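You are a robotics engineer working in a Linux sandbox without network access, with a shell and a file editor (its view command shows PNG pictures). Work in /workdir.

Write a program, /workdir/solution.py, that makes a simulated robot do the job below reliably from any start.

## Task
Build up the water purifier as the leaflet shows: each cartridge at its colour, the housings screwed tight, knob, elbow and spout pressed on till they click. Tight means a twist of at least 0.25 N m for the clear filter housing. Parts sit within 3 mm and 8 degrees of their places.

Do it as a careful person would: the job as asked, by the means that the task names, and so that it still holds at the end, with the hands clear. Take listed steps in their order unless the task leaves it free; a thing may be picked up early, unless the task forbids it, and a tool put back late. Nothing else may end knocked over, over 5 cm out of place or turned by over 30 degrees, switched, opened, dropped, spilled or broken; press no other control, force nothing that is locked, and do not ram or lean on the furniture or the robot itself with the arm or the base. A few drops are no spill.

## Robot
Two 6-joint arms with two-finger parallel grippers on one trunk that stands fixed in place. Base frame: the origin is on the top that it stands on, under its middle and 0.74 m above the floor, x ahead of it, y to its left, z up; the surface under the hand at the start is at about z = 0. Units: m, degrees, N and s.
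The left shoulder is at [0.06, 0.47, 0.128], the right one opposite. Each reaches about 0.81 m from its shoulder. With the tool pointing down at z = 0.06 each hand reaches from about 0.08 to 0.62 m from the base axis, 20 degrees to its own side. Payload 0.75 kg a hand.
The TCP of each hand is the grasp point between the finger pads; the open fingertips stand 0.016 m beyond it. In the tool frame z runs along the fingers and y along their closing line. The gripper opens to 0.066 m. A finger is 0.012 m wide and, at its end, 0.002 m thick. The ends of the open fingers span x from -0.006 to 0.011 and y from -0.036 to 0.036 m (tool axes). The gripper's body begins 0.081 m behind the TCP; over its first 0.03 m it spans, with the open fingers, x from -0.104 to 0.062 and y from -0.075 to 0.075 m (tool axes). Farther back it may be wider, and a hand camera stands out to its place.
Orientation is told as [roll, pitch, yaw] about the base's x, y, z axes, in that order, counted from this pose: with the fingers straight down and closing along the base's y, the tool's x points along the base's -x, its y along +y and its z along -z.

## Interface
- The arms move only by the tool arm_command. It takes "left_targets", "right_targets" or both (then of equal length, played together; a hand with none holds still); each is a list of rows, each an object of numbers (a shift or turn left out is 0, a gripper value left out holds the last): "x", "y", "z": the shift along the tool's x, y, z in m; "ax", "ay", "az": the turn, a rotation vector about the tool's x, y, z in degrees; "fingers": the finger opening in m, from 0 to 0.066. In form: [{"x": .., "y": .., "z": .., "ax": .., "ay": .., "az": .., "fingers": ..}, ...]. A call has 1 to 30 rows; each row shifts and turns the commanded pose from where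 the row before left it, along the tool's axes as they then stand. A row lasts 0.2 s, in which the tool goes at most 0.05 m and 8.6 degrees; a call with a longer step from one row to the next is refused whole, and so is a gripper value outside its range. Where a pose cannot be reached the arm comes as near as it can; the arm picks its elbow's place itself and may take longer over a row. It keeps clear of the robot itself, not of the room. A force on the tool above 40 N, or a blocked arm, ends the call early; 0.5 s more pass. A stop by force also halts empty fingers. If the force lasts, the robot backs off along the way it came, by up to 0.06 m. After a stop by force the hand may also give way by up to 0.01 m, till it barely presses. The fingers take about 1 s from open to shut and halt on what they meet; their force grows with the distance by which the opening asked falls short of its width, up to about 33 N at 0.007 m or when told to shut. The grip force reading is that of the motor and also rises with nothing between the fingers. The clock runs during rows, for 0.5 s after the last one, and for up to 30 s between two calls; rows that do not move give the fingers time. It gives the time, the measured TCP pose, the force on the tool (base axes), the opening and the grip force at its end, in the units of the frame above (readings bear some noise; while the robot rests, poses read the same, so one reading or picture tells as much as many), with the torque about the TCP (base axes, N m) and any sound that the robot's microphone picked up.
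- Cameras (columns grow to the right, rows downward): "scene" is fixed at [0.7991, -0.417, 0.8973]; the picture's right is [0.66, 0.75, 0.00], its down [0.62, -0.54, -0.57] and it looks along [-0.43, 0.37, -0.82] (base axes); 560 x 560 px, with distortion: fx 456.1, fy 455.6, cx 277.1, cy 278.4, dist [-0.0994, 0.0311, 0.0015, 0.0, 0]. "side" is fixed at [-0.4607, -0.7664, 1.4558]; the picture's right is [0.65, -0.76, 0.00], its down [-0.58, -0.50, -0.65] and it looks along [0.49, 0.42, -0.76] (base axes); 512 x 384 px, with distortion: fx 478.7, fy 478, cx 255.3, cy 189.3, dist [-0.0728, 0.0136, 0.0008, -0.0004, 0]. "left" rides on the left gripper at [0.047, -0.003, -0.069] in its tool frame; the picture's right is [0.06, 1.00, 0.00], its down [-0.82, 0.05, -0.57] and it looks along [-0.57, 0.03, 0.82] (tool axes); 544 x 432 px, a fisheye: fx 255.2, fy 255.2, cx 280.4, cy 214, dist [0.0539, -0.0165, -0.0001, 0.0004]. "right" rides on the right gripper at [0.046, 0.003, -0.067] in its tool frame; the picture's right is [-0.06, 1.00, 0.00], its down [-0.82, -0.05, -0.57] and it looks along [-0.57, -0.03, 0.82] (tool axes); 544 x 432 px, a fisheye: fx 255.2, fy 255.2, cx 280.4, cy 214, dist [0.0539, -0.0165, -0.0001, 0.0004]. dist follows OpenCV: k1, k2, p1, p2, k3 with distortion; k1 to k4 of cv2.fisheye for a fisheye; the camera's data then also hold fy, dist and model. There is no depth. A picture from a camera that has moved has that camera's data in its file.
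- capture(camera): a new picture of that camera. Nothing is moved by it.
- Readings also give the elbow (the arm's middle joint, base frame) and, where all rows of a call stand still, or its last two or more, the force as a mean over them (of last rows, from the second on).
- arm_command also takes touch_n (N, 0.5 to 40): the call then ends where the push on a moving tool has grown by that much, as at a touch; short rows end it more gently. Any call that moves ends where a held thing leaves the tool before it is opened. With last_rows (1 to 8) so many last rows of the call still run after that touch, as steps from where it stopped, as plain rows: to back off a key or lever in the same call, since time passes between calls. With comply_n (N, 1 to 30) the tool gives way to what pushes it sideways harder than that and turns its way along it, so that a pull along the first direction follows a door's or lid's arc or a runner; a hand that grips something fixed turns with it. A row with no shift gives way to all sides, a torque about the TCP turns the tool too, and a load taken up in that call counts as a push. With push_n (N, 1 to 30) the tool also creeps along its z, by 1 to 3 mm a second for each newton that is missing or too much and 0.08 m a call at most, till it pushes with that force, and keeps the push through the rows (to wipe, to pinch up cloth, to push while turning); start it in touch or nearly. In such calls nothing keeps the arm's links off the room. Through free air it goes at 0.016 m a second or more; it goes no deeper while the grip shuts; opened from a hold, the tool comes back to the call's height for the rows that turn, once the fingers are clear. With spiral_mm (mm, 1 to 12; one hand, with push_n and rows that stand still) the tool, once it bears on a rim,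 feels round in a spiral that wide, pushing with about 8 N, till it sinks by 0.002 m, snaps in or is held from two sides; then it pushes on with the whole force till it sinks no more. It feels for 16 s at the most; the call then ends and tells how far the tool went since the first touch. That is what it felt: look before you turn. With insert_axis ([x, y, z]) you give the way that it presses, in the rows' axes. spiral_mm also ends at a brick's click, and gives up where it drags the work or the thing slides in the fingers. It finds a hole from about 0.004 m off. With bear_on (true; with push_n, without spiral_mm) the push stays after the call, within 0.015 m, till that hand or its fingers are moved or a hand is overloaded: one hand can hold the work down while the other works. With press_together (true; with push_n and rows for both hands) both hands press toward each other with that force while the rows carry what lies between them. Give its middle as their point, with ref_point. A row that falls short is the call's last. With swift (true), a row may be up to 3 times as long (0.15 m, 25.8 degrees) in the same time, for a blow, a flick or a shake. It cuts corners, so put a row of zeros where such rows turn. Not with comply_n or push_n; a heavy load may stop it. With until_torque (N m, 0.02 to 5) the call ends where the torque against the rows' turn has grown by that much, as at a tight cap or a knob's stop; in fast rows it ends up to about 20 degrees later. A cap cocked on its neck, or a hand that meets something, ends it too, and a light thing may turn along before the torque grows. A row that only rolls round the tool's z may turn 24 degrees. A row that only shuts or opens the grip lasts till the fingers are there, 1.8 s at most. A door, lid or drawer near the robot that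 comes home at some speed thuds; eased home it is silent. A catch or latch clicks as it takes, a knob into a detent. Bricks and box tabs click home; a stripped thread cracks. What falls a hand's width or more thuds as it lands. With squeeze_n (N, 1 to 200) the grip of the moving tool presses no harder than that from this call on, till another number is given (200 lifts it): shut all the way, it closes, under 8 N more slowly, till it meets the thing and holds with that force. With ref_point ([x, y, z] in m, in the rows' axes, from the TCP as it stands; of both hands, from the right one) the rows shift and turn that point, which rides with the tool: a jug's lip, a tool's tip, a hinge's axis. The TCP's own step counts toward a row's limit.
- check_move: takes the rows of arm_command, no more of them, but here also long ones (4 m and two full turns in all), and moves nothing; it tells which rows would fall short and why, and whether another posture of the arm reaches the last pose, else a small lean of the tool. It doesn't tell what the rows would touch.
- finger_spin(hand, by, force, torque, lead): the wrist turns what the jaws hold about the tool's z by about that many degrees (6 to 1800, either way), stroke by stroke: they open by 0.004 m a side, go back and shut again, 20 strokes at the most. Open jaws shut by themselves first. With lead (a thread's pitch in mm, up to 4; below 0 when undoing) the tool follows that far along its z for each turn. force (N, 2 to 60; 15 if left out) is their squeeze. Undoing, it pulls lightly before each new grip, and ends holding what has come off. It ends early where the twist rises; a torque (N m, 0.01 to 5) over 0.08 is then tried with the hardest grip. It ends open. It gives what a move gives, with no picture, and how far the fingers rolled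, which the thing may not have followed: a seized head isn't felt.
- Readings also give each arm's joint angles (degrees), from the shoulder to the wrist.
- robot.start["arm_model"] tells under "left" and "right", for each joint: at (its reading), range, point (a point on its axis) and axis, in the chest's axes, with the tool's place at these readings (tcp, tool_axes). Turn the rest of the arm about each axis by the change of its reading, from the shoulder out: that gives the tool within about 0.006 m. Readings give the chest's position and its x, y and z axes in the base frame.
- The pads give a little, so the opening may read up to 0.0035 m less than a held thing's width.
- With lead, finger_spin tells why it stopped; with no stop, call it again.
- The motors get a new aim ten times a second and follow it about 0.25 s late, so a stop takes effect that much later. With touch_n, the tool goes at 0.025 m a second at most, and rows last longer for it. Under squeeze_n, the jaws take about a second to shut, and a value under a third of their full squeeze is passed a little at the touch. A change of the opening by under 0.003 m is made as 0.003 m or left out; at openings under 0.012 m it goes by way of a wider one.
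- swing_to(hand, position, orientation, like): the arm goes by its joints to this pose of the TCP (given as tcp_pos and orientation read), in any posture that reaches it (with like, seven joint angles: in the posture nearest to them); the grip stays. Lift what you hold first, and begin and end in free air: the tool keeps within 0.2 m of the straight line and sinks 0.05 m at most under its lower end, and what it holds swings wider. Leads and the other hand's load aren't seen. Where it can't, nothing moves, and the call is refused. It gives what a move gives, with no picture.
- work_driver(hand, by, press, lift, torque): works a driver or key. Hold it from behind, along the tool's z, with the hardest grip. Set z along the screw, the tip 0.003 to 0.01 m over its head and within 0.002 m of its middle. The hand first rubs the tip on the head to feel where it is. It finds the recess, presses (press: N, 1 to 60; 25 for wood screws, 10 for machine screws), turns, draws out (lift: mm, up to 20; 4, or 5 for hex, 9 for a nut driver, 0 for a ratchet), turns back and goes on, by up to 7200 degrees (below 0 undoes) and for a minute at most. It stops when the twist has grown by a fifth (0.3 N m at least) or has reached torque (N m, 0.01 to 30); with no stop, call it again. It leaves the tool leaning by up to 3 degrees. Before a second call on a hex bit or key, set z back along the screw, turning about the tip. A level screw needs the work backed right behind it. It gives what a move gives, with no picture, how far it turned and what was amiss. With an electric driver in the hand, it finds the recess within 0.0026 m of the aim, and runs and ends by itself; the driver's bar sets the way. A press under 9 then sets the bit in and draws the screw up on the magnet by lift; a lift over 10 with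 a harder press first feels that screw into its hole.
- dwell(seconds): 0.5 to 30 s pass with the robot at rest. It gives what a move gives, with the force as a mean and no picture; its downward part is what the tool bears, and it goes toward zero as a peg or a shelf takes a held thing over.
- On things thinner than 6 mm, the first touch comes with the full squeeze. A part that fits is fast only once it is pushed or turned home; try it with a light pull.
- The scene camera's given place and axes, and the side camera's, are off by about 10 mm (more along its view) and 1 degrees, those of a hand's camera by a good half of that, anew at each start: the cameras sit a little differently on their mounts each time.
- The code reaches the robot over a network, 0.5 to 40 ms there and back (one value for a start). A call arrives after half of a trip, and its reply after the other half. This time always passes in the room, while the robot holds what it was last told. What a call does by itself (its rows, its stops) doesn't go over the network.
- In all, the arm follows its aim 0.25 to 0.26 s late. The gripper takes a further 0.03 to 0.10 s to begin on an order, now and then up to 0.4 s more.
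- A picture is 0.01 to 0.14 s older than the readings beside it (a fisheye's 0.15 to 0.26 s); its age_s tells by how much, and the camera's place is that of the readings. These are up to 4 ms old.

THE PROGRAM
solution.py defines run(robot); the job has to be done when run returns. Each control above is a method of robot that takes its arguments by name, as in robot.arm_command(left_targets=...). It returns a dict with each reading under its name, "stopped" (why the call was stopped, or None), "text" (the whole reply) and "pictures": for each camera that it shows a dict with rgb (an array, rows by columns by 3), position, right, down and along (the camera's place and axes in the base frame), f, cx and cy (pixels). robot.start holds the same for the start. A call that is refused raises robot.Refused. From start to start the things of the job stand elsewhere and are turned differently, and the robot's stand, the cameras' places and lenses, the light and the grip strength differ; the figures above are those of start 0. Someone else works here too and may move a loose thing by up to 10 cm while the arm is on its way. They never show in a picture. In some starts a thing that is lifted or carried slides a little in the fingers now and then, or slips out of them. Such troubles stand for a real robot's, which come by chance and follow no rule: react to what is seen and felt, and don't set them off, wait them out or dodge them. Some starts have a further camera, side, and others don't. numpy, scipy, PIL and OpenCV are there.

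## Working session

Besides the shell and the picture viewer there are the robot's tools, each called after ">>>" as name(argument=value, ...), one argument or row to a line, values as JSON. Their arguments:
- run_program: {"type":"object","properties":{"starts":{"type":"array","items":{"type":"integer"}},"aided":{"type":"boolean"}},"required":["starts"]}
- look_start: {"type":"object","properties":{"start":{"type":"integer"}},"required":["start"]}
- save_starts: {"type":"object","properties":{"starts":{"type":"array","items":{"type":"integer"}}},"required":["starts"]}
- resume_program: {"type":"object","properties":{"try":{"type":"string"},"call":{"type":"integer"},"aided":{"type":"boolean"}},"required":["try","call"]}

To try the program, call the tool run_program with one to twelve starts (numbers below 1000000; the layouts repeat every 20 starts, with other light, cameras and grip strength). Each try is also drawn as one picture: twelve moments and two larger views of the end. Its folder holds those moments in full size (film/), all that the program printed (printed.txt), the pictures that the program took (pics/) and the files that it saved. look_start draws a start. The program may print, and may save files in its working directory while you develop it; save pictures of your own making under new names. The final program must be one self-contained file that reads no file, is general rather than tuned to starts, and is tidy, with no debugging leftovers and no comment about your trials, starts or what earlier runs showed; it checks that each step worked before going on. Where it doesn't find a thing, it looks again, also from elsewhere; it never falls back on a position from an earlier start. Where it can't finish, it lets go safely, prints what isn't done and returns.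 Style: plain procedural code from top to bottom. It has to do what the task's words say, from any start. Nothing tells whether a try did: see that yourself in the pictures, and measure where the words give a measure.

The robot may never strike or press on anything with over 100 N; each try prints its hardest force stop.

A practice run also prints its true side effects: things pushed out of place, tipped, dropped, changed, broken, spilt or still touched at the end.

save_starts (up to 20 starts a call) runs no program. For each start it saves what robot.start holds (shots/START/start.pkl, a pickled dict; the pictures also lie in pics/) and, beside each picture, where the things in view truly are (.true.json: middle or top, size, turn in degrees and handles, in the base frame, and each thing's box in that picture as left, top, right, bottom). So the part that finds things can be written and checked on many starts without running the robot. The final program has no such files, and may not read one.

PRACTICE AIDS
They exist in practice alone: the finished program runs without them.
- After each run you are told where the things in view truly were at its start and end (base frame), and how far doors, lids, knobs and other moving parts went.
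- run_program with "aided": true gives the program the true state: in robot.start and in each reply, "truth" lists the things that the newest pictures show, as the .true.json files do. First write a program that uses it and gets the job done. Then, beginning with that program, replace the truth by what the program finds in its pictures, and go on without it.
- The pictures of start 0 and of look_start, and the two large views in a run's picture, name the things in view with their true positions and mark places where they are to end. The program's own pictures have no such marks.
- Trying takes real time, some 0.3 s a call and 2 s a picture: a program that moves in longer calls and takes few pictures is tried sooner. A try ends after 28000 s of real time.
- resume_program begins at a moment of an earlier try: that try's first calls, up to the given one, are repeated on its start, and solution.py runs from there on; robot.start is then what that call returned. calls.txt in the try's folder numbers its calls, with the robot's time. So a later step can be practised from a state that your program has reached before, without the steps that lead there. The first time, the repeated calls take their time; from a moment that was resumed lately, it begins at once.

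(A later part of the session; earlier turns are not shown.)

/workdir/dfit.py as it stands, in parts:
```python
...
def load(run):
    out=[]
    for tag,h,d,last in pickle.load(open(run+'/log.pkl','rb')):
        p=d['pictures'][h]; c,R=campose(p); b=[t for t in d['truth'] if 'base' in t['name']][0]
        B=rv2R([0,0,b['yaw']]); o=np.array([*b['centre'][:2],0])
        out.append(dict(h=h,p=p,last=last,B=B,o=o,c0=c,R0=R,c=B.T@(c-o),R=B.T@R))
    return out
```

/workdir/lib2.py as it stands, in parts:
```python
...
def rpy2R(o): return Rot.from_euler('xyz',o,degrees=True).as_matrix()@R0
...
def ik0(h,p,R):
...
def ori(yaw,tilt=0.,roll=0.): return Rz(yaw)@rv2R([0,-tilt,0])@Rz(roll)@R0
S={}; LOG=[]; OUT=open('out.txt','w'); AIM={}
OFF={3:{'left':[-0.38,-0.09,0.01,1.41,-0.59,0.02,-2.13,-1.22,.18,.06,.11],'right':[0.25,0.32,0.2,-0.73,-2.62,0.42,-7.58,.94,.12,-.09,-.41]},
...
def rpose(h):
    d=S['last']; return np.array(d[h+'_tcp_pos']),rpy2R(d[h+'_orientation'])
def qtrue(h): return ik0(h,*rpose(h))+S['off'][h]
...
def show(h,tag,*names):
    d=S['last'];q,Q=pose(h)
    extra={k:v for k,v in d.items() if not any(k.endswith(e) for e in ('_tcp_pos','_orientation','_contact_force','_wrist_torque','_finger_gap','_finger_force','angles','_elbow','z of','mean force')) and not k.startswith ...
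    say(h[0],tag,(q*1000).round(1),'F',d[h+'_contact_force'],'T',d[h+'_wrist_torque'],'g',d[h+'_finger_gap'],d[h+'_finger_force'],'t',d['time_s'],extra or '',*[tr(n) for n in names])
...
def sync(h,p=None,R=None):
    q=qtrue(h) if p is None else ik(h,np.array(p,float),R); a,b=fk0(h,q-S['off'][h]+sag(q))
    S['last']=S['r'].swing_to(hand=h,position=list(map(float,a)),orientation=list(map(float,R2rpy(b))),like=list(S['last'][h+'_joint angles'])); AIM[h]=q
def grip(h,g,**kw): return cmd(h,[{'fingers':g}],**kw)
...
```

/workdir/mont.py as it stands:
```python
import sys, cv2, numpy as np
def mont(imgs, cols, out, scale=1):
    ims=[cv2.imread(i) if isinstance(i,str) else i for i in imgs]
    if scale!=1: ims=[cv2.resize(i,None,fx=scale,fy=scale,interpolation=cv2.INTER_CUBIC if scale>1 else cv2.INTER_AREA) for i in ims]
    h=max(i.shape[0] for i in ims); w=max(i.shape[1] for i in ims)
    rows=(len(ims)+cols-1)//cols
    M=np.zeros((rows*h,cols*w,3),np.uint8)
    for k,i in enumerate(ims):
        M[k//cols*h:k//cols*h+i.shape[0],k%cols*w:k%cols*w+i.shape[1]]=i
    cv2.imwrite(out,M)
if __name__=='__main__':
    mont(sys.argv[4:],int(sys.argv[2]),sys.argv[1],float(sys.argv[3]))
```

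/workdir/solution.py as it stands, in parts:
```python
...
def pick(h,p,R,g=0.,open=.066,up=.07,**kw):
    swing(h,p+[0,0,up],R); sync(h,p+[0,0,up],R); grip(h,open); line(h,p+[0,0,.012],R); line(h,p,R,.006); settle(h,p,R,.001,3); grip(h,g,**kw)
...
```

View /workdir/v/l0.png

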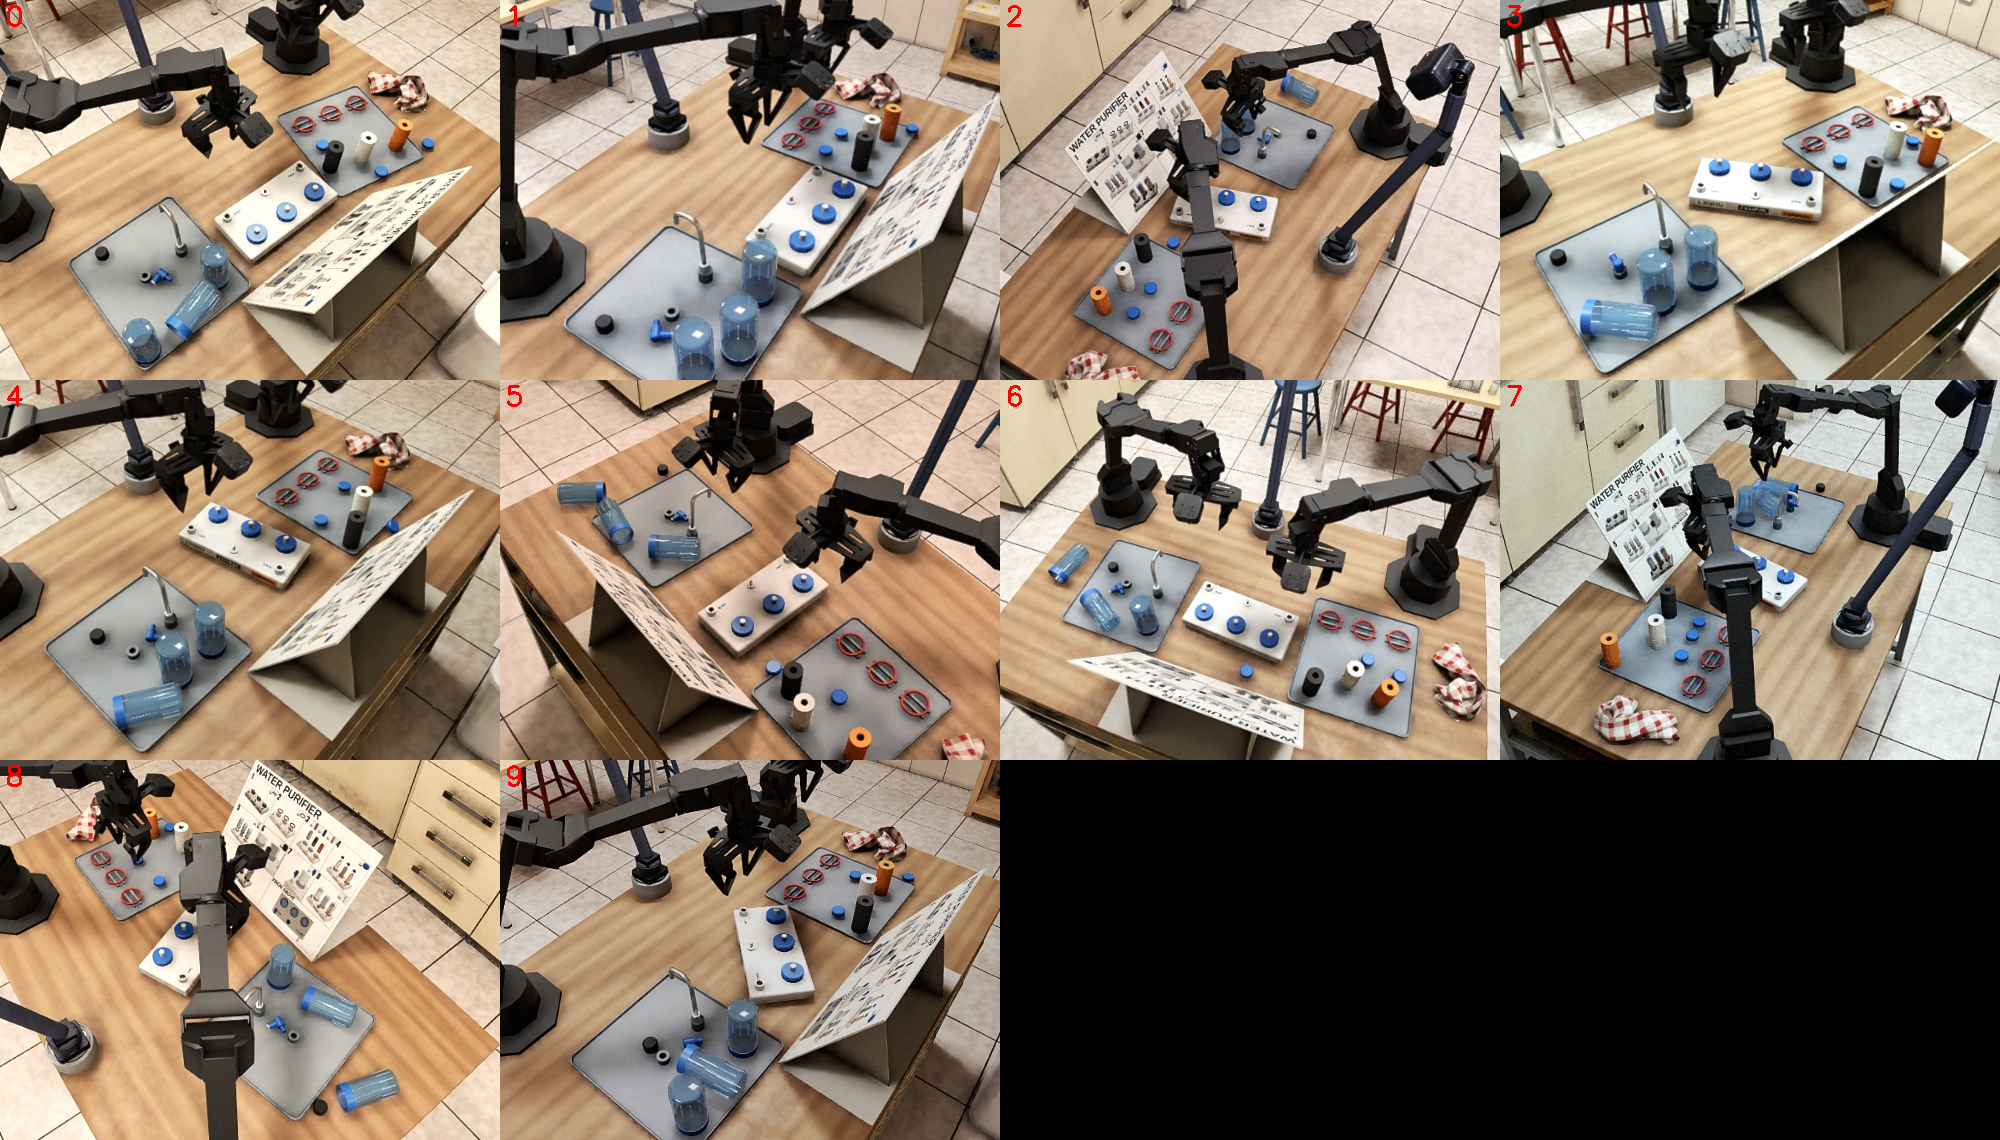

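View /workdir/v/l1.png

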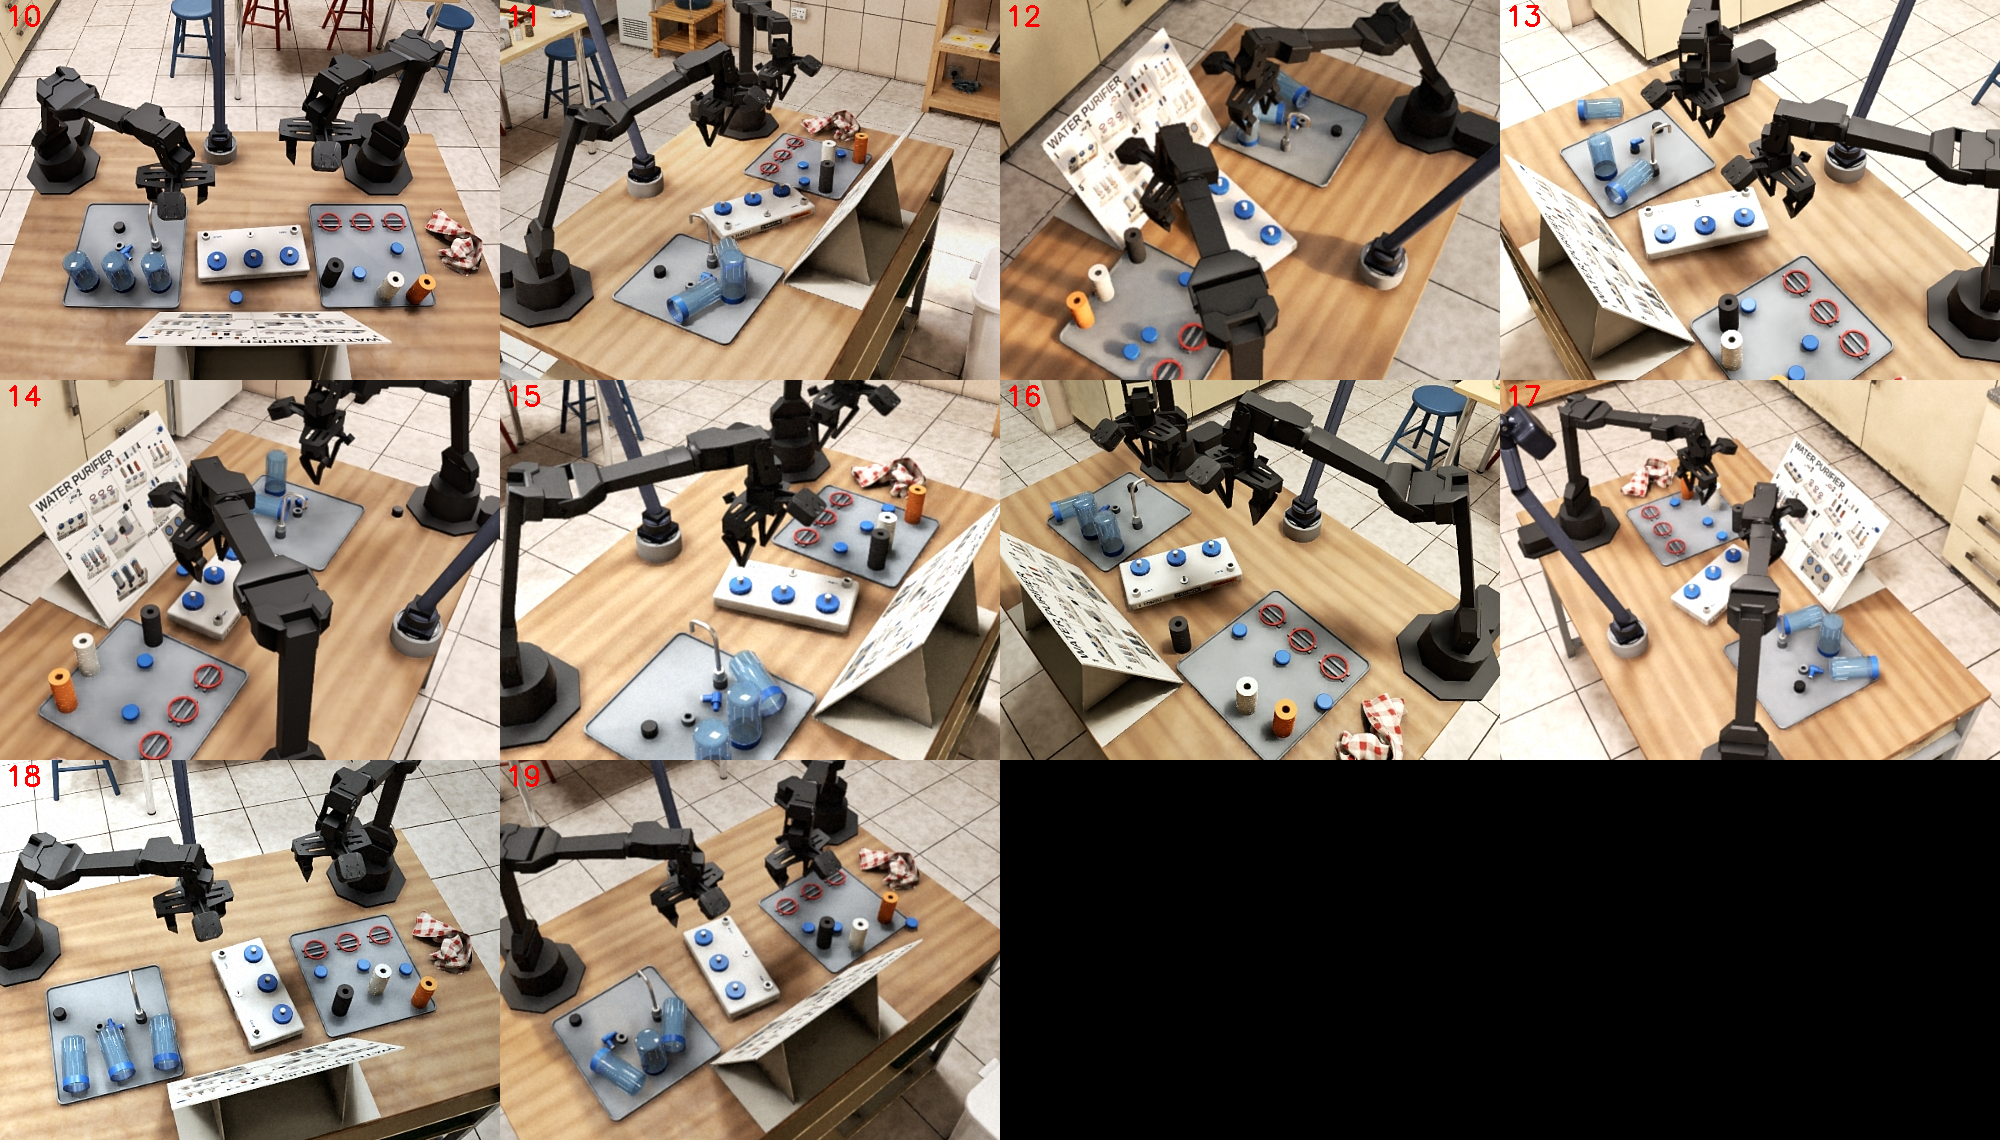

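```bash
cd /workdir; python3 - <<'E'
import json,glob,numpy as np,cv2,pickle
def things(s):
    out={}
    for f in glob.glob(f'shots/{s}/pics/*.true.json'):
        d=json.load(open(f)); d=d if isinstance(d,list) else d.get('things',d)
        for t in d: out[(t['name'],tuple(t['centre']))]=t
    return list(out.values())
t=things(0); print(t[0]); 
for n in('elbow','spout','knob','housing'): print([x for x in t if n in x['name']][0])
ALL={s:things(s) for s in range(20)}; pickle.dump(ALL,open('layouts.pkl','wb'))
for s in range(20):
    o=f'{s:2d} n={len(ALL[s])}'
    for t in ALL[s]:
        if any(k in t['name'] for k in('housing','elbow','knob','spout','base')):
            k=[k for k in('housing','elbow','knob','spout','base') if k in t['name']][0]
            o+=f" {k[0].upper()}({t['centre'][0]*1000:.0f},{t['centre'][1]*1000:.0f},{t['centre'][2]*1000:.0f} y{t['yaw']:.0f} t{t['tilt']})"
    print(o)
E
```

```text
{'name': 'purifier base', 'centre': [0.442, 0.027, 0.029], 'size': [0.27, 0.132, 0.058], 'yaw': -91.0, 'tilt': 0, 'foot_top_z': [0.0, 0.058], 'box': [90, 136, 245, 225]}
{'name': 'blue inlet elbow', 'centre': [0.412, -0.279, 0.012], 'size': [0.018, 0.042, 0.036], 'yaw': -77.0, 'tilt': 90, 'foot_top_z': [0.001, 0.023], 'box': [35, 158, 52, 178]}
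{'name': 'swan neck spout', 'centre': [0.359, -0.205, 0.076], 'size': [0.018, 0.063, 0.13], 'yaw': -90.0, 'tilt': 3, 'foot_top_z': [0.009, 0.143], 'box': [4, 136, 63, 184]}
{'name': 'black flow knob', 'centre': [0.281, -0.342, 0.014], 'size': [0.028, 0.028, 0.019], 'yaw': 25.0, 'tilt': 0, 'foot_top_z': [0.004, 0.023], 'box': [2, 102, 20, 125]}
{'name': 'clear filter housing', 'centre': [0.48, -0.187, 0.061], 'size': [0.056, 0.056, 0.114], 'yaw': -90.0, 'tilt': 0, 'foot_top_z': [0.004, 0.118]}
 0 n=16 B(442,27,29 y-91 t0) H(480,-187,61 y-90 t0) H(512,-266,32 y-75 t90) H(511,-383,61 y-70 t0) E(412,-279,12 y-77 t90) K(281,-342,14 y25 t0) S(359,-205,76 y-90 t3)
 1 n=16 B(415,-71,29 y-91 t0) H(426,-283,61 y-89 t0) H(457,-389,61 y-89 t0) H(428,-459,61 y-89 t0) E(342,-429,12 y38 t90) K(257,-474,14 y-16 t0) S(305,-302,76 y-89 t3)
 2 n=16 B(324,24,29 y-163 t0) H(430,-187,61 y-90 t0) H(430,-275,61 y-90 t0) H(353,-482,28 y-8 t90) E(360,-266,12 y-82 t90) K(246,-346,14 y79 t0) S(309,-205,76 y-90 t3)
 3 n=16 B(359,-14,29 y43 t0) H(480,-237,61 y-90 t0) H(480,-325,61 y-90 t0) H(490,-399,32 y139 t90) E(373,-350,22 y-90 t0) K(289,-427,14 y29 t0) S(359,-255,76 y-90 t3)
 4 n=16 B(344,2,29 y11 t0) H(474,-234,61 y-90 t0) H(473,-322,61 y-90 t0) H(491,-399,31 y149 t90) E(380,-287,12 y39 t90) K(301,-372,14 y74 t0) S(353,-252,76 y-90 t3)
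 5 n=16 B(381,-48,29 y2 t0) H(448,-286,32 y-44 t90) H(510,-448,32 y78 t90) H(522,-583,28 y143 t90) E(377,-371,12 y1 t90) K(303,-546,10 y126 t0) S(359,-305,76 y-90 t3)
 6 n=16 B(339,31,29 y-95 t0) H(430,-187,61 y-90 t0) H(444,-313,32 y-119 t90) H(334,-482,28 y-8 t90) E(368,-315,12 y-35 t90) K(298,-365,14 y134 t0) S(309,-205,76 y-90 t3)
 7 n=16 B(305,-70,29 y170 t0) H(430,-287,61 y-90 t0) H(400,-370,32 y-26 t90) H(399,-451,32 y-177 t90) E(323,-400,22 y-90 t0) K(295,-549,10 y71 t0) S(309,-305,76 y-90 t3)
 8 n=16 B(362,81,29 y23 t0) H(460,-121,61 y-78 t0) H(491,-251,32 y117 t90) H(428,-432,28 y161 t90) E(374,-212,12 y169 t90) K(335,-398,10 y89 t0) S(346,-164,76 y-78 t3)
 9 n=16 B(383,-12,29 y-44 t0) H(480,-237,61 y-90 t0) H(484,-326,32 y-172 t90) H(503,-404,61 y85 t0) E(414,-299,12 y-41 t90) K(348,-346,14 y15 t0) S(359,-255,76 y-90 t3)
10 n=16 B(353,85,29 y-86 t0) H(430,-137,61 y-90 t0) H(430,-225,61 y-90 t0) H(430,-313,61 y-90 t0) E(354,-222,12 y49 t90) K(278,-260,14 y39 t0) S(309,-155,76 y-90 t3)
11 n=16 B(334,31,29 y58 t0) H(380,-197,32 y-139 t89) H(430,-275,61 y-90 t0) H(379,-348,32 y161 t90) E(356,-267,12 y-89 t90) K(247,-292,14 y-174 t0) S(309,-205,76 y-90 t3)
12 n=16 B(327,57,29 y160 t0) H(430,-187,61 y-90 t0) H(435,-263,32 y-160 t90) H(416,-377,32 y163 t90) E(351,-288,12 y172 t90) K(247,-315,14 y-2 t0) S(309,-205,76 y-90 t3)
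13 n=16 B(380,-48,29 y-20 t0) H(455,-241,32 y19 t90) H(480,-325,61 y-90 t0) H(389,-524,28 y-31 t90) E(373,-350,22 y-90 t0) K(298,-386,14 y26 t0) S(359,-255,76 y-90 t3)
14 n=16 B(404,72,29 y-88 t0) H(480,-137,61 y-90 t0) H(457,-213,32 y-172 t90) H(480,-313,61 y-90 t0) E(386,-294,12 y157 t90) K(170,-384,10 y55 t0) S(359,-155,76 y-90 t3)
15 n=16 B(320,5,29 y-165 t0) H(397,-236,32 y-29 t90) H(430,-325,61 y-90 t0) H(430,-413,61 y-90 t0) E(346,-303,12 y-149 t90) K(295,-403,14 y158 t0) S(309,-255,76 y-90 t3)
16 n=16 B(332,-89,29 y157 t0) H(405,-276,61 y-85 t0) H(413,-363,61 y-85 t0) H(406,-463,32 y-16 t90) E(340,-404,12 y109 t90) K(235,-441,14 y-69 t0) S(286,-304,76 y-85 t3)
17 n=16 B(301,52,29 y21 t0) H(408,-176,32 y171 t90) H(430,-275,61 y-90 t0) H(433,-369,32 y-26 t90) E(353,-326,12 y-140 t90) K(298,-338,14 y106 t0) S(309,-205,76 y-90 t3)
18 n=16 B(337,69,29 y5 t0) H(416,-166,32 y-6 t90) H(415,-274,32 y8 t90) H(417,-364,32 y-3 t90) E(337,-263,12 y97 t90) K(277,-386,14 y66 t0) S(309,-205,76 y-90 t3)
19 n=16 B(321,-88,29 y169 t0) H(386,-293,32 y-124 t89) H(430,-375,61 y-90 t0) H(414,-450,32 y-161 t90) E(328,-420,12 y4 t90) K(230,-462,14 y-54 t0) S(309,-305,76 y-90 t3)
```

```bash
cd /workdir; df -h . | tail -1; python3 - <<'E'
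import pickle,numpy as np,io
src=open('lib2.py').read().replace("open('out.txt','w')","None"); exec(src)
for s in (0,7):
    d=pickle.load(open(f'shots/{s}/start.pkl','rb'))
    if s==0: print([k for k in d]); print({k:(v if k!='rgb' else v.shape) for k,v in d['pictures']['left'].items()})
    for h in HANDS:
        if s==0:
            m=d['arm_model'][h]; print(m)
        print(h,d[h+'_joint angles'],ik0(h,np.array(d[h+'_tcp_pos']),rpy2R(d[h+'_orientation'])).round(2))
L=pickle.load(open('runs/005_start3/log.pkl','rb'))
for tag,h,d,last in L[::3]:
    print(h,last[h+'_joint angles'],ik0(h,np.array(last[h+'_tcp_pos']),rpy2R(last[h+'_orientation'])).round(2))
print([k for k in L[0][2]])
P=np.array([[pickle.load(open(f'shots/{s}/start.pkl','rb'))[h+'_tcp_pos'] for h in HANDS] for s in range(20)]); print(P.min(0),P.max(0))
E
```

```text
/dev/vda        252G  1.9G   80G   3% /
['stopped', 'text', 'time_s', 'left_tcp_pos', 'left_orientation', 'left_contact_force', 'left_wrist_torque', 'left_finger_gap', 'left_finger_force', 'left_joint angles', 'left_elbow', 'right_tcp_pos', 'right_orientation', 'right_contact_force', 'right_wrist_torque', 'right_finger_gap', 'right_finger_force', 'right_joint angles', 'right_elbow', 'chest position', 'chest axes', 'pictures', 'arm_model']
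{'position': array([0.2356, 0.2107, 0.3888]), 'right': array([-0.0572,  0.9983,  0.011 ]), 'down': array([0.8215, 0.0408, 0.5687]), 'along': array([ 0.5674,  0.0416, -0.8224]), 'f': 255.2, 'cx': 280.4, 'cy': 214.0, 'fy': 255.2, 'dist': array([ 0.0539, -0.0165, -0.0001,  0.0004]), 'model': 'fisheye', 'age_s': 0.209, 'rgb': (432, 544, 3)}
{'at': [49.07, -0.8, 0.0, 73.2, 0.0, 108.44, 48.9], 'range': [[-175.0, 175.0], [-104.0, 70.0], [0.0, 0.0], [2.0, 178.0], [-175.0, 175.0], [-105.0, 126.0], [-175.0, 175.0]], 'point': [[0.06, 0.47, -0.048], [0.06, 0.47, 0.0], [0.06, 0.47, 0.0], [0.0963, 0.4282, 0.3008], [0.2211, 0.2842, 0.3613], [0.2836, 0.2122, 0.3916], [0.2826, 0.2133, 0.2868]], 'axis': [[0.0, 0.0, -1.0], [0.7555, 0.6552, 0.0], [0.0, 0.0, 0.0], [0.7555, 0.6552, 0.0], [-0.6245, 0.7201, -0.3024], [0.7555, 0.6552, 0.0], [0.0096, -0.011, 0.9999]], 'slides': [False, False, False, False, False, False, False], 'tcp': [0.2818, 0.2144, 0.1918], 'tool_axes': [[-1.0, 0.0022, 0.0088], [0.0023, 0.9999, 0.011], [-0.0088, 0.011, -0.9999]]}
left [49.1, -0.8, 0.0, 73.2, 0.0, 108.4, 48.9] [-49.1   -0.85  73.2    0.02 108.42 -49.  ]
{'at': [54.81, 32.19, 0.0, 44.14, 0.04, 104.62, 54.51], 'range': [[-175.0, 175.0], [-104.0, 70.0], [0.0, 0.0], [2.0, 178.0], [-175.0, 175.0], [-105.0, 126.0], [-175.0, 175.0]], 'point': [[0.06, -0.47, -0.048], [0.06, -0.47, 0.0], [0.06, -0.47, 0.0], [0.1812, -0.2982, 0.2222], [0.2932, -0.1394, 0.2694], [0.3492, -0.06, 0.2931], [0.3481, -0.0614, 0.1883]], 'axis': [[0.0, 0.0, 1.0], [-0.8172, 0.5763, 0.0], [0.0, 0.0, 0.0], [-0.8172, 0.5763, 0.0], [0.56, 0.7941, 0.2363], [-0.8173, 0.5762, 0.0007], [-0.0101, -0.0132, -0.9999]], 'slides': [False, False, False, False, False, False, False], 'tcp': [0.3472, -0.0626, 0.0934], 'tool_axes': [[-0.9999, -0.0045, 0.0094], [-0.0046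, 0.9999, -0.0131], [-0.0093, -0.0132, -0.9999]]}
right [54.8, 32.2, 0.0, 44.1, 0.0, 104.6, 54.5] [ 54.83  32.1   44.17  -0.06 104.67  54.62]
left [53.0, 22.1, 0.0, 60.4, 0.1, 98.4, 52.7] [-53.06  21.95  60.45  -0.04  98.38 -52.77]
right [50.5, 10.1, 0.0, 64.6, 0.0, 106.2, 50.1] [ 50.47   9.98  64.67  -0.   106.13  50.17]
left [53.1, 34.6, 0.0, 48.0, -1.6, 78.7, -133.2] [-53.09  34.49  48.08   1.53  78.76 133.21]
left [50.7, 24.0, 0.0, 68.6, 1.9, 86.2, -22.9] [-50.72  23.91  68.72  -1.94  86.12  22.91]
left [67.4, 21.5, 0.0, 62.9, -6.0, 97.3, 21.0] [-67.41  21.38  63.03   6.03  97.29 -21.06]
left [73.0, 25.1, 0.0, 57.8, -2.7, 90.7, 79.5] [-73.04  25.01  57.86   2.81  90.73 -79.54]
left [73.2, 26.5, 0.0, 60.9, -5.3, 73.4, 111.4] [ -73.16   26.31   61.09    5.38   73.33 -111.46]
left [57.7, -10.8, 0.0, 117.6, 8.0, 52.4, 13.5] [-57.71 -10.94 117.71  -7.87  52.3  -13.69]
left [60.1, -2.5, 0.0, 103.4, -3.0, 64.8, -7.8] [-60.14  -2.58 103.46   3.04  64.84   7.71]
left [43.2, 10.0, 0.0, 96.3, 14.3, 44.0, -126.5] [-43.18   9.84  96.37 -14.3   44.12 126.45]
right [70.4, 35.2, 0.0, 45.1, -0.8, 97.4, 103.2] [ 70.46  35.17  45.09  -0.85  97.47 103.23]
right [72.7, 19.8, 0.0, 68.7, -4.5, 89.5, 54.0] [72.68 19.7  68.83 -4.47 89.46 53.98]
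right [55.4, -8.3, 0.0, 114.4, -7.9, 51.8, -20.8] [ 55.34  -8.45 114.55  -7.87  51.75 -20.79]
right [44.5, 22.8, 0.0, 60.9, 3.6, 79.1, -122.7] [  44.49   22.71   61.07    3.63   79.03 -122.65]
right [54.7, 29.2, 0.0, 60.5, -0.1, 92.4, -8.2] [54.7  29.14 60.59 -0.1  92.38 -8.1 ]
right [66.3, 32.4, 0.0, 54.4, 0.6, 96.5, 69.5] [66.31 32.38 54.37  0.58 96.56 69.51]
right [70.7, 18.5, 0.0, 69.6, -4.1, 68.1, 125.5] [ 70.71  18.46  69.59  -4.14  68.19 125.61]
['stopped', 'text', 'taken', 'truth', 'pictures']
[[ 0.2747  0.0743  0.2224]
 [ 0.2745 -0.2339  0.2209]] [[ 0.3535  0.2247  0.3198]
 [ 0.3491 -0.047   0.2925]]
```

```bash
mkdir -p /workdir/src; cd /workdir; cat > src/a_arm.py <<'E'
"""Builds up the three-stage water purifier in the order of its leaflet."""
import itertools

import cv2
import numpy as np
from scipy.optimize import least_squares

HANDS = ("left", "right")
UP = np.array([0.0, 0.0, 1.0])
FINGERS_DOWN = np.diag([-1.0, 1.0, -1.0])
WIDE_OPEN = 0.066

# What the program knows while it runs: the robot, its last reply, the arms' calibration and aims, the things found.
world = {}


class Trouble(Exception):
    """A step did not go as planned."""


# ---------------------------------------------------------------- frames

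def spin(vector):
    """Rotation matrix of a rotation vector in degrees."""
    return cv2.Rodrigues(np.radians(np.asarray(vector, float)))[0]


def spin_of(axes):
    """Rotation vector in degrees of a rotation matrix."""
    return np.degrees(cv2.Rodrigues(np.ascontiguousarray(axes))[0].ravel())


def about_y(angle):
    return spin([0, angle, 0])


def about_z(angle):
    return spin([0, 0, angle])


def frame(position=(0, 0, 0), axes=None):
    pose = np.eye(4)
    pose[:3, 3] = position
    if axes is not None:
        pose[:3, :3] = axes
    return pose


def invert(pose):
    return frame(-pose[:3, :3].T @ pose[:3, 3], pose[:3, :3].T)


def carry(pose, points):
    return np.asarray(points, float) @ pose[:3, :3].T + pose[:3, 3]


def shifted(pose, shift):
    return frame(pose[:3, 3] + shift, pose[:3, :3])


def flat_pose(x, y, yaw, z=0.0):
    return frame([x, y, z], about_z(yaw))


def blend(start, end, share):
    turn = spin_of(start[:3, :3].T @ end[:3, :3])
    return frame(start[:3, 3] + share * (end[:3, 3] - start[:3, 3]), start[:3, :3] @ spin(share * turn))


def length(vectors):
    return np.linalg.norm(vectors, axis=-1)


def unit(vectors):
    return vectors / (length(vectors)[..., None] + 1e-12)


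def bearing(vector):
    return np.degrees(np.arctan2(vector[1], vector[0]))


def angle_between(a, b):
    return np.degrees(np.arctan2(length(np.cross(a, b)), np.dot(a, b)))


def wrap(angle):
    return (angle + 180) % 360 - 180


# ---------------------------------------------------------------- the arms

SHOULDER = {"left": np.array([0.06, 0.47, 0.128]), "right": np.array([0.06, -0.47, 0.128])}
UPPER_ARM, FOREARM, HAND = np.array([0.0596, 0.0, 0.3]), 0.3, 0.2
JOINT_LOW, JOINT_HIGH = np.array([-130, -95, 14, -150, 14, -168]), np.array([130, 66, 165, 150, 122, 168])
STIFFNESS = np.array([43, 265, 227, 10.4, 37, 10.4])       # N m per radian
FRICTION = np.array([0.15, 0.5, 0.42, 0.15, 0.22, 0.18])   # degrees by which a moving joint trails its aim

# An arm's calibration: joint offsets, shift and lean of its foot, shift and turn of its camera (degrees and m).
OFFSETS, FOOT_SHIFT, FOOT_LEAN, EYE_SHIFT, EYE_TURN = slice(0, 6), slice(6, 9), slice(9, 11), slice(11, 14), slice(14, 17)
CALIBRATION_SPREAD = np.array([2, .3, .3, 4, 2, 1.5, .004, .004, .002, .25, .25, .004, .004, .004, .5, .5, .5])


def nominal_pose(hand, q):
    upper = about_z(q[0]) @ about_y(q[1])
    fore = upper @ about_y(q[2])
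    axes = fore @ about_z(q[3]) @ about_y(q[4]) @ about_z(q[5])
    return frame(SHOULDER[hand] + upper @ UPPER_ARM + FOREARM * fore[:, 2] + HAND * axes[:, 2], axes)


def nominal_joints(hand, pose):
    wrist = pose[:3, 3] - HAND * pose[:3, 2] - SHOULDER[hand]
    span, upper = length(wrist), length(UPPER_ARM)
    if not 0.05 < span < upper + FOREARM:
        return None
    crook = np.degrees(np.arctan2(UPPER_ARM[0], UPPER_ARM[2]))
    lean = np.degrees(np.arctan2(length(wrist[:2]), wrist[2])
                      - np.arccos((upper ** 2 + span ** 2 - FOREARM ** 2) / (2 * upper * span)))
    bend = np.degrees(np.arccos((span ** 2 - upper ** 2 - FOREARM ** 2) / (2 * upper * FOREARM)))
    m = (about_z(bearing(wrist)) @ about_y(lean + bend)).T @ pose[:3, :3]
    hand_angles = np.arctan2([m[1, 2], np.hypot(m[0, 2], m[1, 2]), m[2, 1]], [m[0, 2], m[2, 2], -m[2, 0]])
    return np.array([bearing(wrist), lean - crook, bend + crook, *np.degrees(hand_angles)])


def foot_pose(hand, calibration):
    lean = spin([*calibration[FOOT_LEAN], 0])
    return frame(SHOULDER[hand] + calibration[FOOT_SHIFT] - lean @ SHOULDER[hand], lean)


def pose_at(hand, q):
    """The true pose of the tool at true joint angles."""
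    return foot_pose(hand, world["calibration"][hand]) @ nominal_pose(hand, q)


def joints_for(hand, pose):
    """True joint angles for a true pose of the tool, or None."""
    return nominal_joints(hand, invert(foot_pose(hand, world["calibration"][hand])) @ pose)


def easy_joints(hand, pose):
    """As joints_for, but only well inside the joints' ranges."""
    q = joints_for(hand, pose)
    return q if q is not None and np.all(q > JOINT_LOW) and np.all(q < JOINT_HIGH) and q[2] > 27 else None


def read_pose(hand):
    roll, pitch, yaw = world["reply"][hand + "_orientation"]
    return frame(world["reply"][hand + "_tcp_pos"], about_z(yaw) @ about_y(pitch) @ spin([roll, 0, 0]) @ FINGERS_DOWN)


def read_joints(hand):
    return nominal_joints(hand, read_pose(hand))


def joints(hand):
    return read_joints(hand) + world["calibration"][hand][OFFSETS]


def tool(hand):
    return pose_at(hand, joints(hand))


def finger_gap(hand):
    return world["reply"][hand + "_finger_gap"]


def sag(q):
    """By how much the joints' aims must be raised against the arm's weight."""
    upper, fore, hand = np.sin(np.radians([q[1] + 11.3, q[1] + q[2], q[1] + q[2] + q[4] * np.cos(np.radians(q[3]))]))
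    return np.array([0, -0.8 * upper - 0.6 * fore - 0.15 * hand, -0.45 * fore - 0.15 * hand, 0, -0.15 * hand, 0])


def motor_angles(hand, q):
    return q - world["calibration"][hand][OFFSETS] + sag(q)


def leaning(hand, point, tilt=0.0, roll=0.0, swerve=0.0):
    """Tool axes that point down and by tilt away from the shoulder."""
    return about_z(bearing(point - SHOULDER[hand]) + swerve) @ about_y(-tilt) @ about_z(roll) @ FINGERS_DOWN


# ---------------------------------------------------------------- moving

def call(name, **arguments):
    """One call of the robot. It keeps the reply and what was heard."""
    reply = getattr(world["robot"], name)(**arguments)
    world["reply"] = reply
    if reply.get("heard"):
        world["heard"].append(str(reply["heard"]))
    return reply


def swing_joints(hand, q):
    motors = motor_angles(hand, q)
    pose = nominal_pose(hand, motors)
    m = pose[:3, :3] @ FINGERS_DOWN
    angles = np.degrees([np.arctan2(m[2, 1], m[2, 2]), -np.arcsin(np.clip(m[2, 0], -1, 1)), np.arctan2(m[1, 0], m[0, 0])])
    like = np.insert(motors * ([-1, 1, 1, -1, 1, -1] if hand == "left" else 1), 2, 0)
    reply = call("swing_to", hand=hand, position=pose[:3, 3].tolist(), orientation=angles.tolist(), like=like.tolist())
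    world["aim"][hand] = q
    return reply
E
cat > src/dev0.py <<'E'

# ======== development only ========
import pickle, time
np.set_printoptions(suppress=True,linewidth=200,precision=4)
OUT=open('out.txt','w'); SHOTS=[]
def say(*a): print(*a,file=OUT,flush=True)
def snap(h,tag):
    call('dwell',seconds=.5); d=world['robot'].capture(camera=h); p=d['pictures'][h]
    SHOTS.append(dict(tag=tag,hand=h,pic={k:(cv2.imencode('.png',v)[1] if k=='rgb' else v) for k,v in p.items()},reply={k:v for k,v in world['reply'].items() if k not in('pictures','text','truth')},truth=d.get('truth')))
def run(robot):
    world.update(robot=robot,reply=robot.start,calibration={h:np.zeros(17) for h in HANDS},aim={},heard=[])
    b=[t for t in robot.start['truth'] if 'base' in t['name']][0]; target=np.r_[b['centre'][:2],.04]
    def go(h,pose):
        q=easy_joints(h,pose); r=swing_joints(h,q); say(h,q.round(),(joints(h)-q).round(2),r['time_s'],r['stopped'])
    def polar(h,az,r,z,tilt=0):
        p=SHOULDER[h]*[1,1,0]+about_z(az if h=='right' else -az)@[r,0,z]; return frame(p,leaning(h,p,tilt))
    for h in sorted(HANDS,key=lambda h:-abs(tool(h)[1,3])): go(h,polar(h,15,.25,.28))
    for h in HANDS:
        for az,r,z,t in((-5,.25,.28,0),(-5,.42,.28,8),(20,.42,.28,8),(30,.27,.28,0),(45,.42,.28,8),(65,.42,.28,8),(68,.25,.28,0)):
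            go(h,polar(h,az,r,z,t)); snap(h,'survey')
        rng=np.random.default_rng(0); C=[]
        for i in range(1500):
            R=leaning(h,target,rng.uniform(-15,45),rng.uniform(-180,180),rng.uniform(-70,70)); d=rng.uniform(.2,.33)
            pose=frame(target-R@(unit(np.array([-.15,rng.uniform(-.3,.3),1]))*d+[.047,0,-.068]),R); q=easy_joints(h,pose)
            pts=carry(pose,[[x,y,z] for x in(-.104,.07) for y in(-.075,.075) for z in(-.07,-.12)]+[[0,.035,.016],[0,-.035,.016]])
            if q is not None and pts[:,2].min()>.18 and pts[:,0].max()<.53 and pts[:,0].min()>.08 and q[4]>25 and abs(q[3])<70: C.append(q)
        C=np.array(C); W=C*[3,2,2,1.5,1.5,.35]; pick=[int(np.argmax(C[:,5]))]
        while len(pick)<10: pick.append(int(np.argmax(np.min(length(W[:,None]-W[pick]),1))))
        say('cands',len(C)); go(h,polar(h,50,.33,.28))
        for q in sorted(C[pick],key=lambda q:q[5]):
            go(h,pose_at(h,q)); snap(h,'cal')
        go(h,polar(h,50,.33,.28)); go(h,polar(h,15,.25,.28))
    pickle.dump(SHOTS,open('shots.pkl','wb'))
E
cat src/a_arm.py src/dev0.py > solution.py; python3 -c "import ast;ast.parse(open('solution.py').read())"
```

```text
(no output)
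```

>>> run_program(
  starts=[43],
  aided=true,
)

```text
start 43: the program ran to its end; ended at 104 s after 110 calls; force stops 0; side effects: none; picture: runs/020_start43/film.png
truly, at the start (base frame, m): purifier base middle [0.359, -0.014, 0.029], turned 43.0 degrees; red sealing ring middle [0.31, 0.373, 0.013], turned -90.0 degrees; white filter cartridge middle [0.446, 0.319, 0.047], turned 173.0 degrees; blue cartridge stopper middle [0.528, 0.237, 0.013], turned -92.0 degrees; red sealing ring middle [0.31, 0.285, 0.013], turned -90.0 degrees; black filter cartridge middle [0.499, 0.174, 0.047], turned -107.0 degrees; blue cartridge stopper middle [0.448, 0.398, 0.013], turned 116.0 degrees; red sealing ring middle [0.31, 0.197, 0.013], turned -90.0 degrees; orange filter cartridge middle [0.511, 0.367, 0.047], turned 28.0 degrees; blue cartridge stopper middle [0.395, 0.197, 0.013], turned -90.0 degrees; clear filter housing middle [0.48, -0.237, 0.061], turned -90.0 degrees; clear filter housing middle [0.48, -0.325, 0.061], turned -90.0 degrees; clear filter housing middle [0.49, -0.399, 0.032], turned 139.0 degrees; blue inlet elbow middle [0.373, -0.35, 0.022], turned -90.0 degrees; black flow knob middle [0.289, -0.427, 0.014], turned 29.0 degrees; swan neck spout middle [0.359, -0.255, 0.076], turned -90.0 degrees
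truly, at the end (base frame, m): purifier base middle [0.359, -0.014, 0.029], turned 43.0 degrees; red sealing ring middle [0.31, 0.373, 0.013], turned -90.0 degrees; white filter cartridge middle [0.446, 0.319, 0.047], turned 173.0 degrees; blue cartridge stopper middle [0.528, 0.237, 0.013], turned -92.0 degrees; red sealing ring middle [0.31, 0.285, 0.013], turned -90.0 degrees; black filter cartridge middle [0.499, 0.174, 0.047], turned -107.0 degrees; blue cartridge stopper middle [0.448, 0.398, 0.013], turned 116.0 degrees; red sealing ring middle [0.31, 0.197, 0.013], turned -90.0 degrees; orange filter cartridge middle [0.511, 0.367, 0.047], turned 28.0 degrees; blue cartridge stopper middle [0.395, 0.197, 0.013], turned -90.0 degrees; clear filter housing middle [0.48, -0.237, 0.061], turned -90.0 degrees; clear filter housing middle [0.48, -0.325, 0.061], turned -90.0 degrees; clear filter housing middle [0.49, -0.399, 0.032], turned 139.0 degrees; blue inlet elbow middle [0.373, -0.35, 0.022], turned -90.0 degrees; black flow knob middle [0.289, -0.427, 0.014], turned 29.0 degrees; swan neck spout middle [0.359, -0.255, 0.076], turned -90.0 degrees
```

```bash
cd /workdir; d=$(ls -d runs/*|tail -1); echo $d; cut -c1-200 $d/out.txt; python3 mont.py v/a.png 6 0.6 $(ls $d/pics/*_left.png $d/pics/*_right.png | grep -v 000_)
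```

```text
runs/020_start43
left [-15. -20. 100.   0. 100.  -0.] [-0.3   0.26 -0.41  0.11 -0.35 -0.58] 1.5 None
right [ 15. -20. 100.   0. 100.   0.] [ 0.3   0.52 -0.62 -0.1  -0.1   0.28] 3.1 None
left [  5. -20. 100.   0. 100.  -0.] [-0.38  0.33 -0.34  0.2  -0.09 -0.05] 4.2 None
left [ 5.  8. 71.  0. 94. -0.] [-0.11 -0.51  0.26  0.02  0.55 -0.11] 6.5 None
left [-20.   8.  71.  -0.  94.   0.] [-0.02 -0.46  0.19  0.    0.08 -0.02] 8.8 None
left [-30. -16.  97.   0.  99.   0.] [ 0.14  0.57 -0.58 -0.   -0.19  0.14] 11.1 None
left [-45.   8.  71.   0.  94.  -0.] [ 0.18 -0.67  0.47 -0.08  0.3  -0.13] 13.3 None
left [-65.   8.  71.   0.  94.  -0.] [-0.03 -0.64  0.49  0.   -0.15 -0.03] 15.5 None
left [-68. -20. 100.   0. 100.  -0.] [ 0.22  0.33 -0.51 -0.   -0.32  0.02] 17.8 None
cands 326
left [-50.  -5.  86.   0.  99.  -0.] [ 0.06 -0.77  0.72 -0.1  -0.05  0.15] 20.1 None
left [ -51.   32.   36.  -18.  104. -163.] [ 0.1  -0.46 -0.25  0.42  0.3  -0.02] 22.8 None
left [ -80.   40.   38.   43.   98. -159.] [ 0.01 -0.68 -0.29 -0.75  0.43 -0.04] 25.8 None
left [ -31.   12.   83.  -39.   75. -155.] [-0.02  0.71 -0.45  0.27  0.14  0.11] 29.1 None
left [ -66.    6.   80.    6.   75. -134.] [ 0.1   0.58  0.51 -0.34 -0.04 -0.21] 31.8 None
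left [-50. -15. 115. -18.  50. -95.] [-0.16  0.6  -0.58  0.33  0.24 -0.18] 34.2 None
left [-74.  -9. 113.  28.  39. -51.] [ 0.13 -0.6   0.34 -0.41  0.27  0.07] 36.9 None
left [-43.  25.  61. -20.  77.  54.] [-0.07 -0.81  0.57  0.39 -0.41 -0.1 ] 40.0 None
left [-77.  15.  77.  33.  77. 158.] [ 0.1   0.65 -0.44 -0.52 -0.07 -0.22] 43.1 None
left [-52.   1.  95. -16.  54. 166.] [-0.26  0.63 -0.47  0.66  0.22 -0.18] 45.8 None
left [-56.  38.  31.  -6. 103. 167.] [ 0.15 -0.84  0.51 -0.1  -0.35  0.06] 48.8 None
left [-50.  -5.  86.   0.  99.  -0.] [-0.26  0.62 -0.44  0.    0.12  0.14] 52.7 None
left [-15. -20. 100.   0. 100.  -0.] [-0.01  0.55 -0.54 -0.   -0.1   0.19] 54.1 None
right [ -5. -20. 100.   0. 100.   0.] [ 0.27  0.12 -0.06 -0.1  -0.06  0.16] 55.2 None
right [-5.  8. 71. -0. 94.  0.] [ 0.03 -0.68  0.58  0.1   0.31  0.03] 57.5 None
right [20.  8. 71.  0. 94. -0.] [ 0.03 -0.67  0.52  0.1  -0.05  0.04] 59.8 None
right [ 30. -16.  97.   0.  99.  -0.] [-0.13  0.49 -0.53  0.   -0.16 -0.13] 62.0 None
right [45.  8. 71. -0. 94.  0.] [-0.08 -0.54  0.42 -0.    0.51  0.02] 64.3 None
right [65.  8. 71. -0. 94.  0.] [ 0.06 -0.59  0.34 -0.09 -0.05 -0.05] 66.4 None
right [ 68. -20. 100.   0. 100.   0.] [-0.2   0.44 -0.57  0.   -0.17 -0.  ] 68.8 None
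cands 389
right [50. -5. 86.  0. 99.  0.] [ 0.   -0.41  0.36  0.    0.35  0.  ] 71.0 None
right [  74.   11.   83.  -27.   72. -163.] [-0.21 -0.67  0.32  0.58  0.23  0.02] 73.8 None
right [  60.   36.   34.   -4.  106. -157.] [ 0.12 -1.13  0.99 -0.24 -0.52 -0.07] 76.6 None
right [  33.   24.   59.   35.   90. -145.] [ 0.05  0.78 -0.62 -0.68  0.21 -0.28] 79.1 None
right [ 66. -20. 119. -18.  50. -94.] [-0.42  0.5  -0.69  0.82  0.26 -0.7 ] 82.0 None
right [ 40. -13. 118.  29.  40. -52.] [ 0.09 -0.52  0.49 -0.11  0.19 -0.3 ] 84.7 None
right [52. 17. 68. -4. 78. -9.] [-0.21 -0.9   0.7   0.17 -0.37 -0.16] 87.4 None
right [ 85.  26.  64. -39.  92.  62.] [ 0.01 -0.74  0.43  0.42 -0.32 -0.39] 90.1 None
right [ 37.  10.  83.  34.  76. 156.] [ 0.18  0.62 -0.37 -0.41 -0.04 -0.33] 93.3 None
right [ 64.  -3. 100. -17.  53. 166.] [-0.34  0.72 -0.78  0.77  0.48 -0.46] 96.0 None
right [ 64.  32.  37.  -1. 106. 167.] [ 0.13 -1.09  1.02 -0.33 -0.68 -0.08] 99.0 None
right [50. -5. 86.  0. 99.  0.] [ 0.24  0.64 -0.57 -0.1   0.12  0.12] 102.9 None
right [ 15. -20. 100.   0. 100.   0.] [ 0.33  0.39 -0.5  -0.   -0.19  0.03] 104.3 None
```

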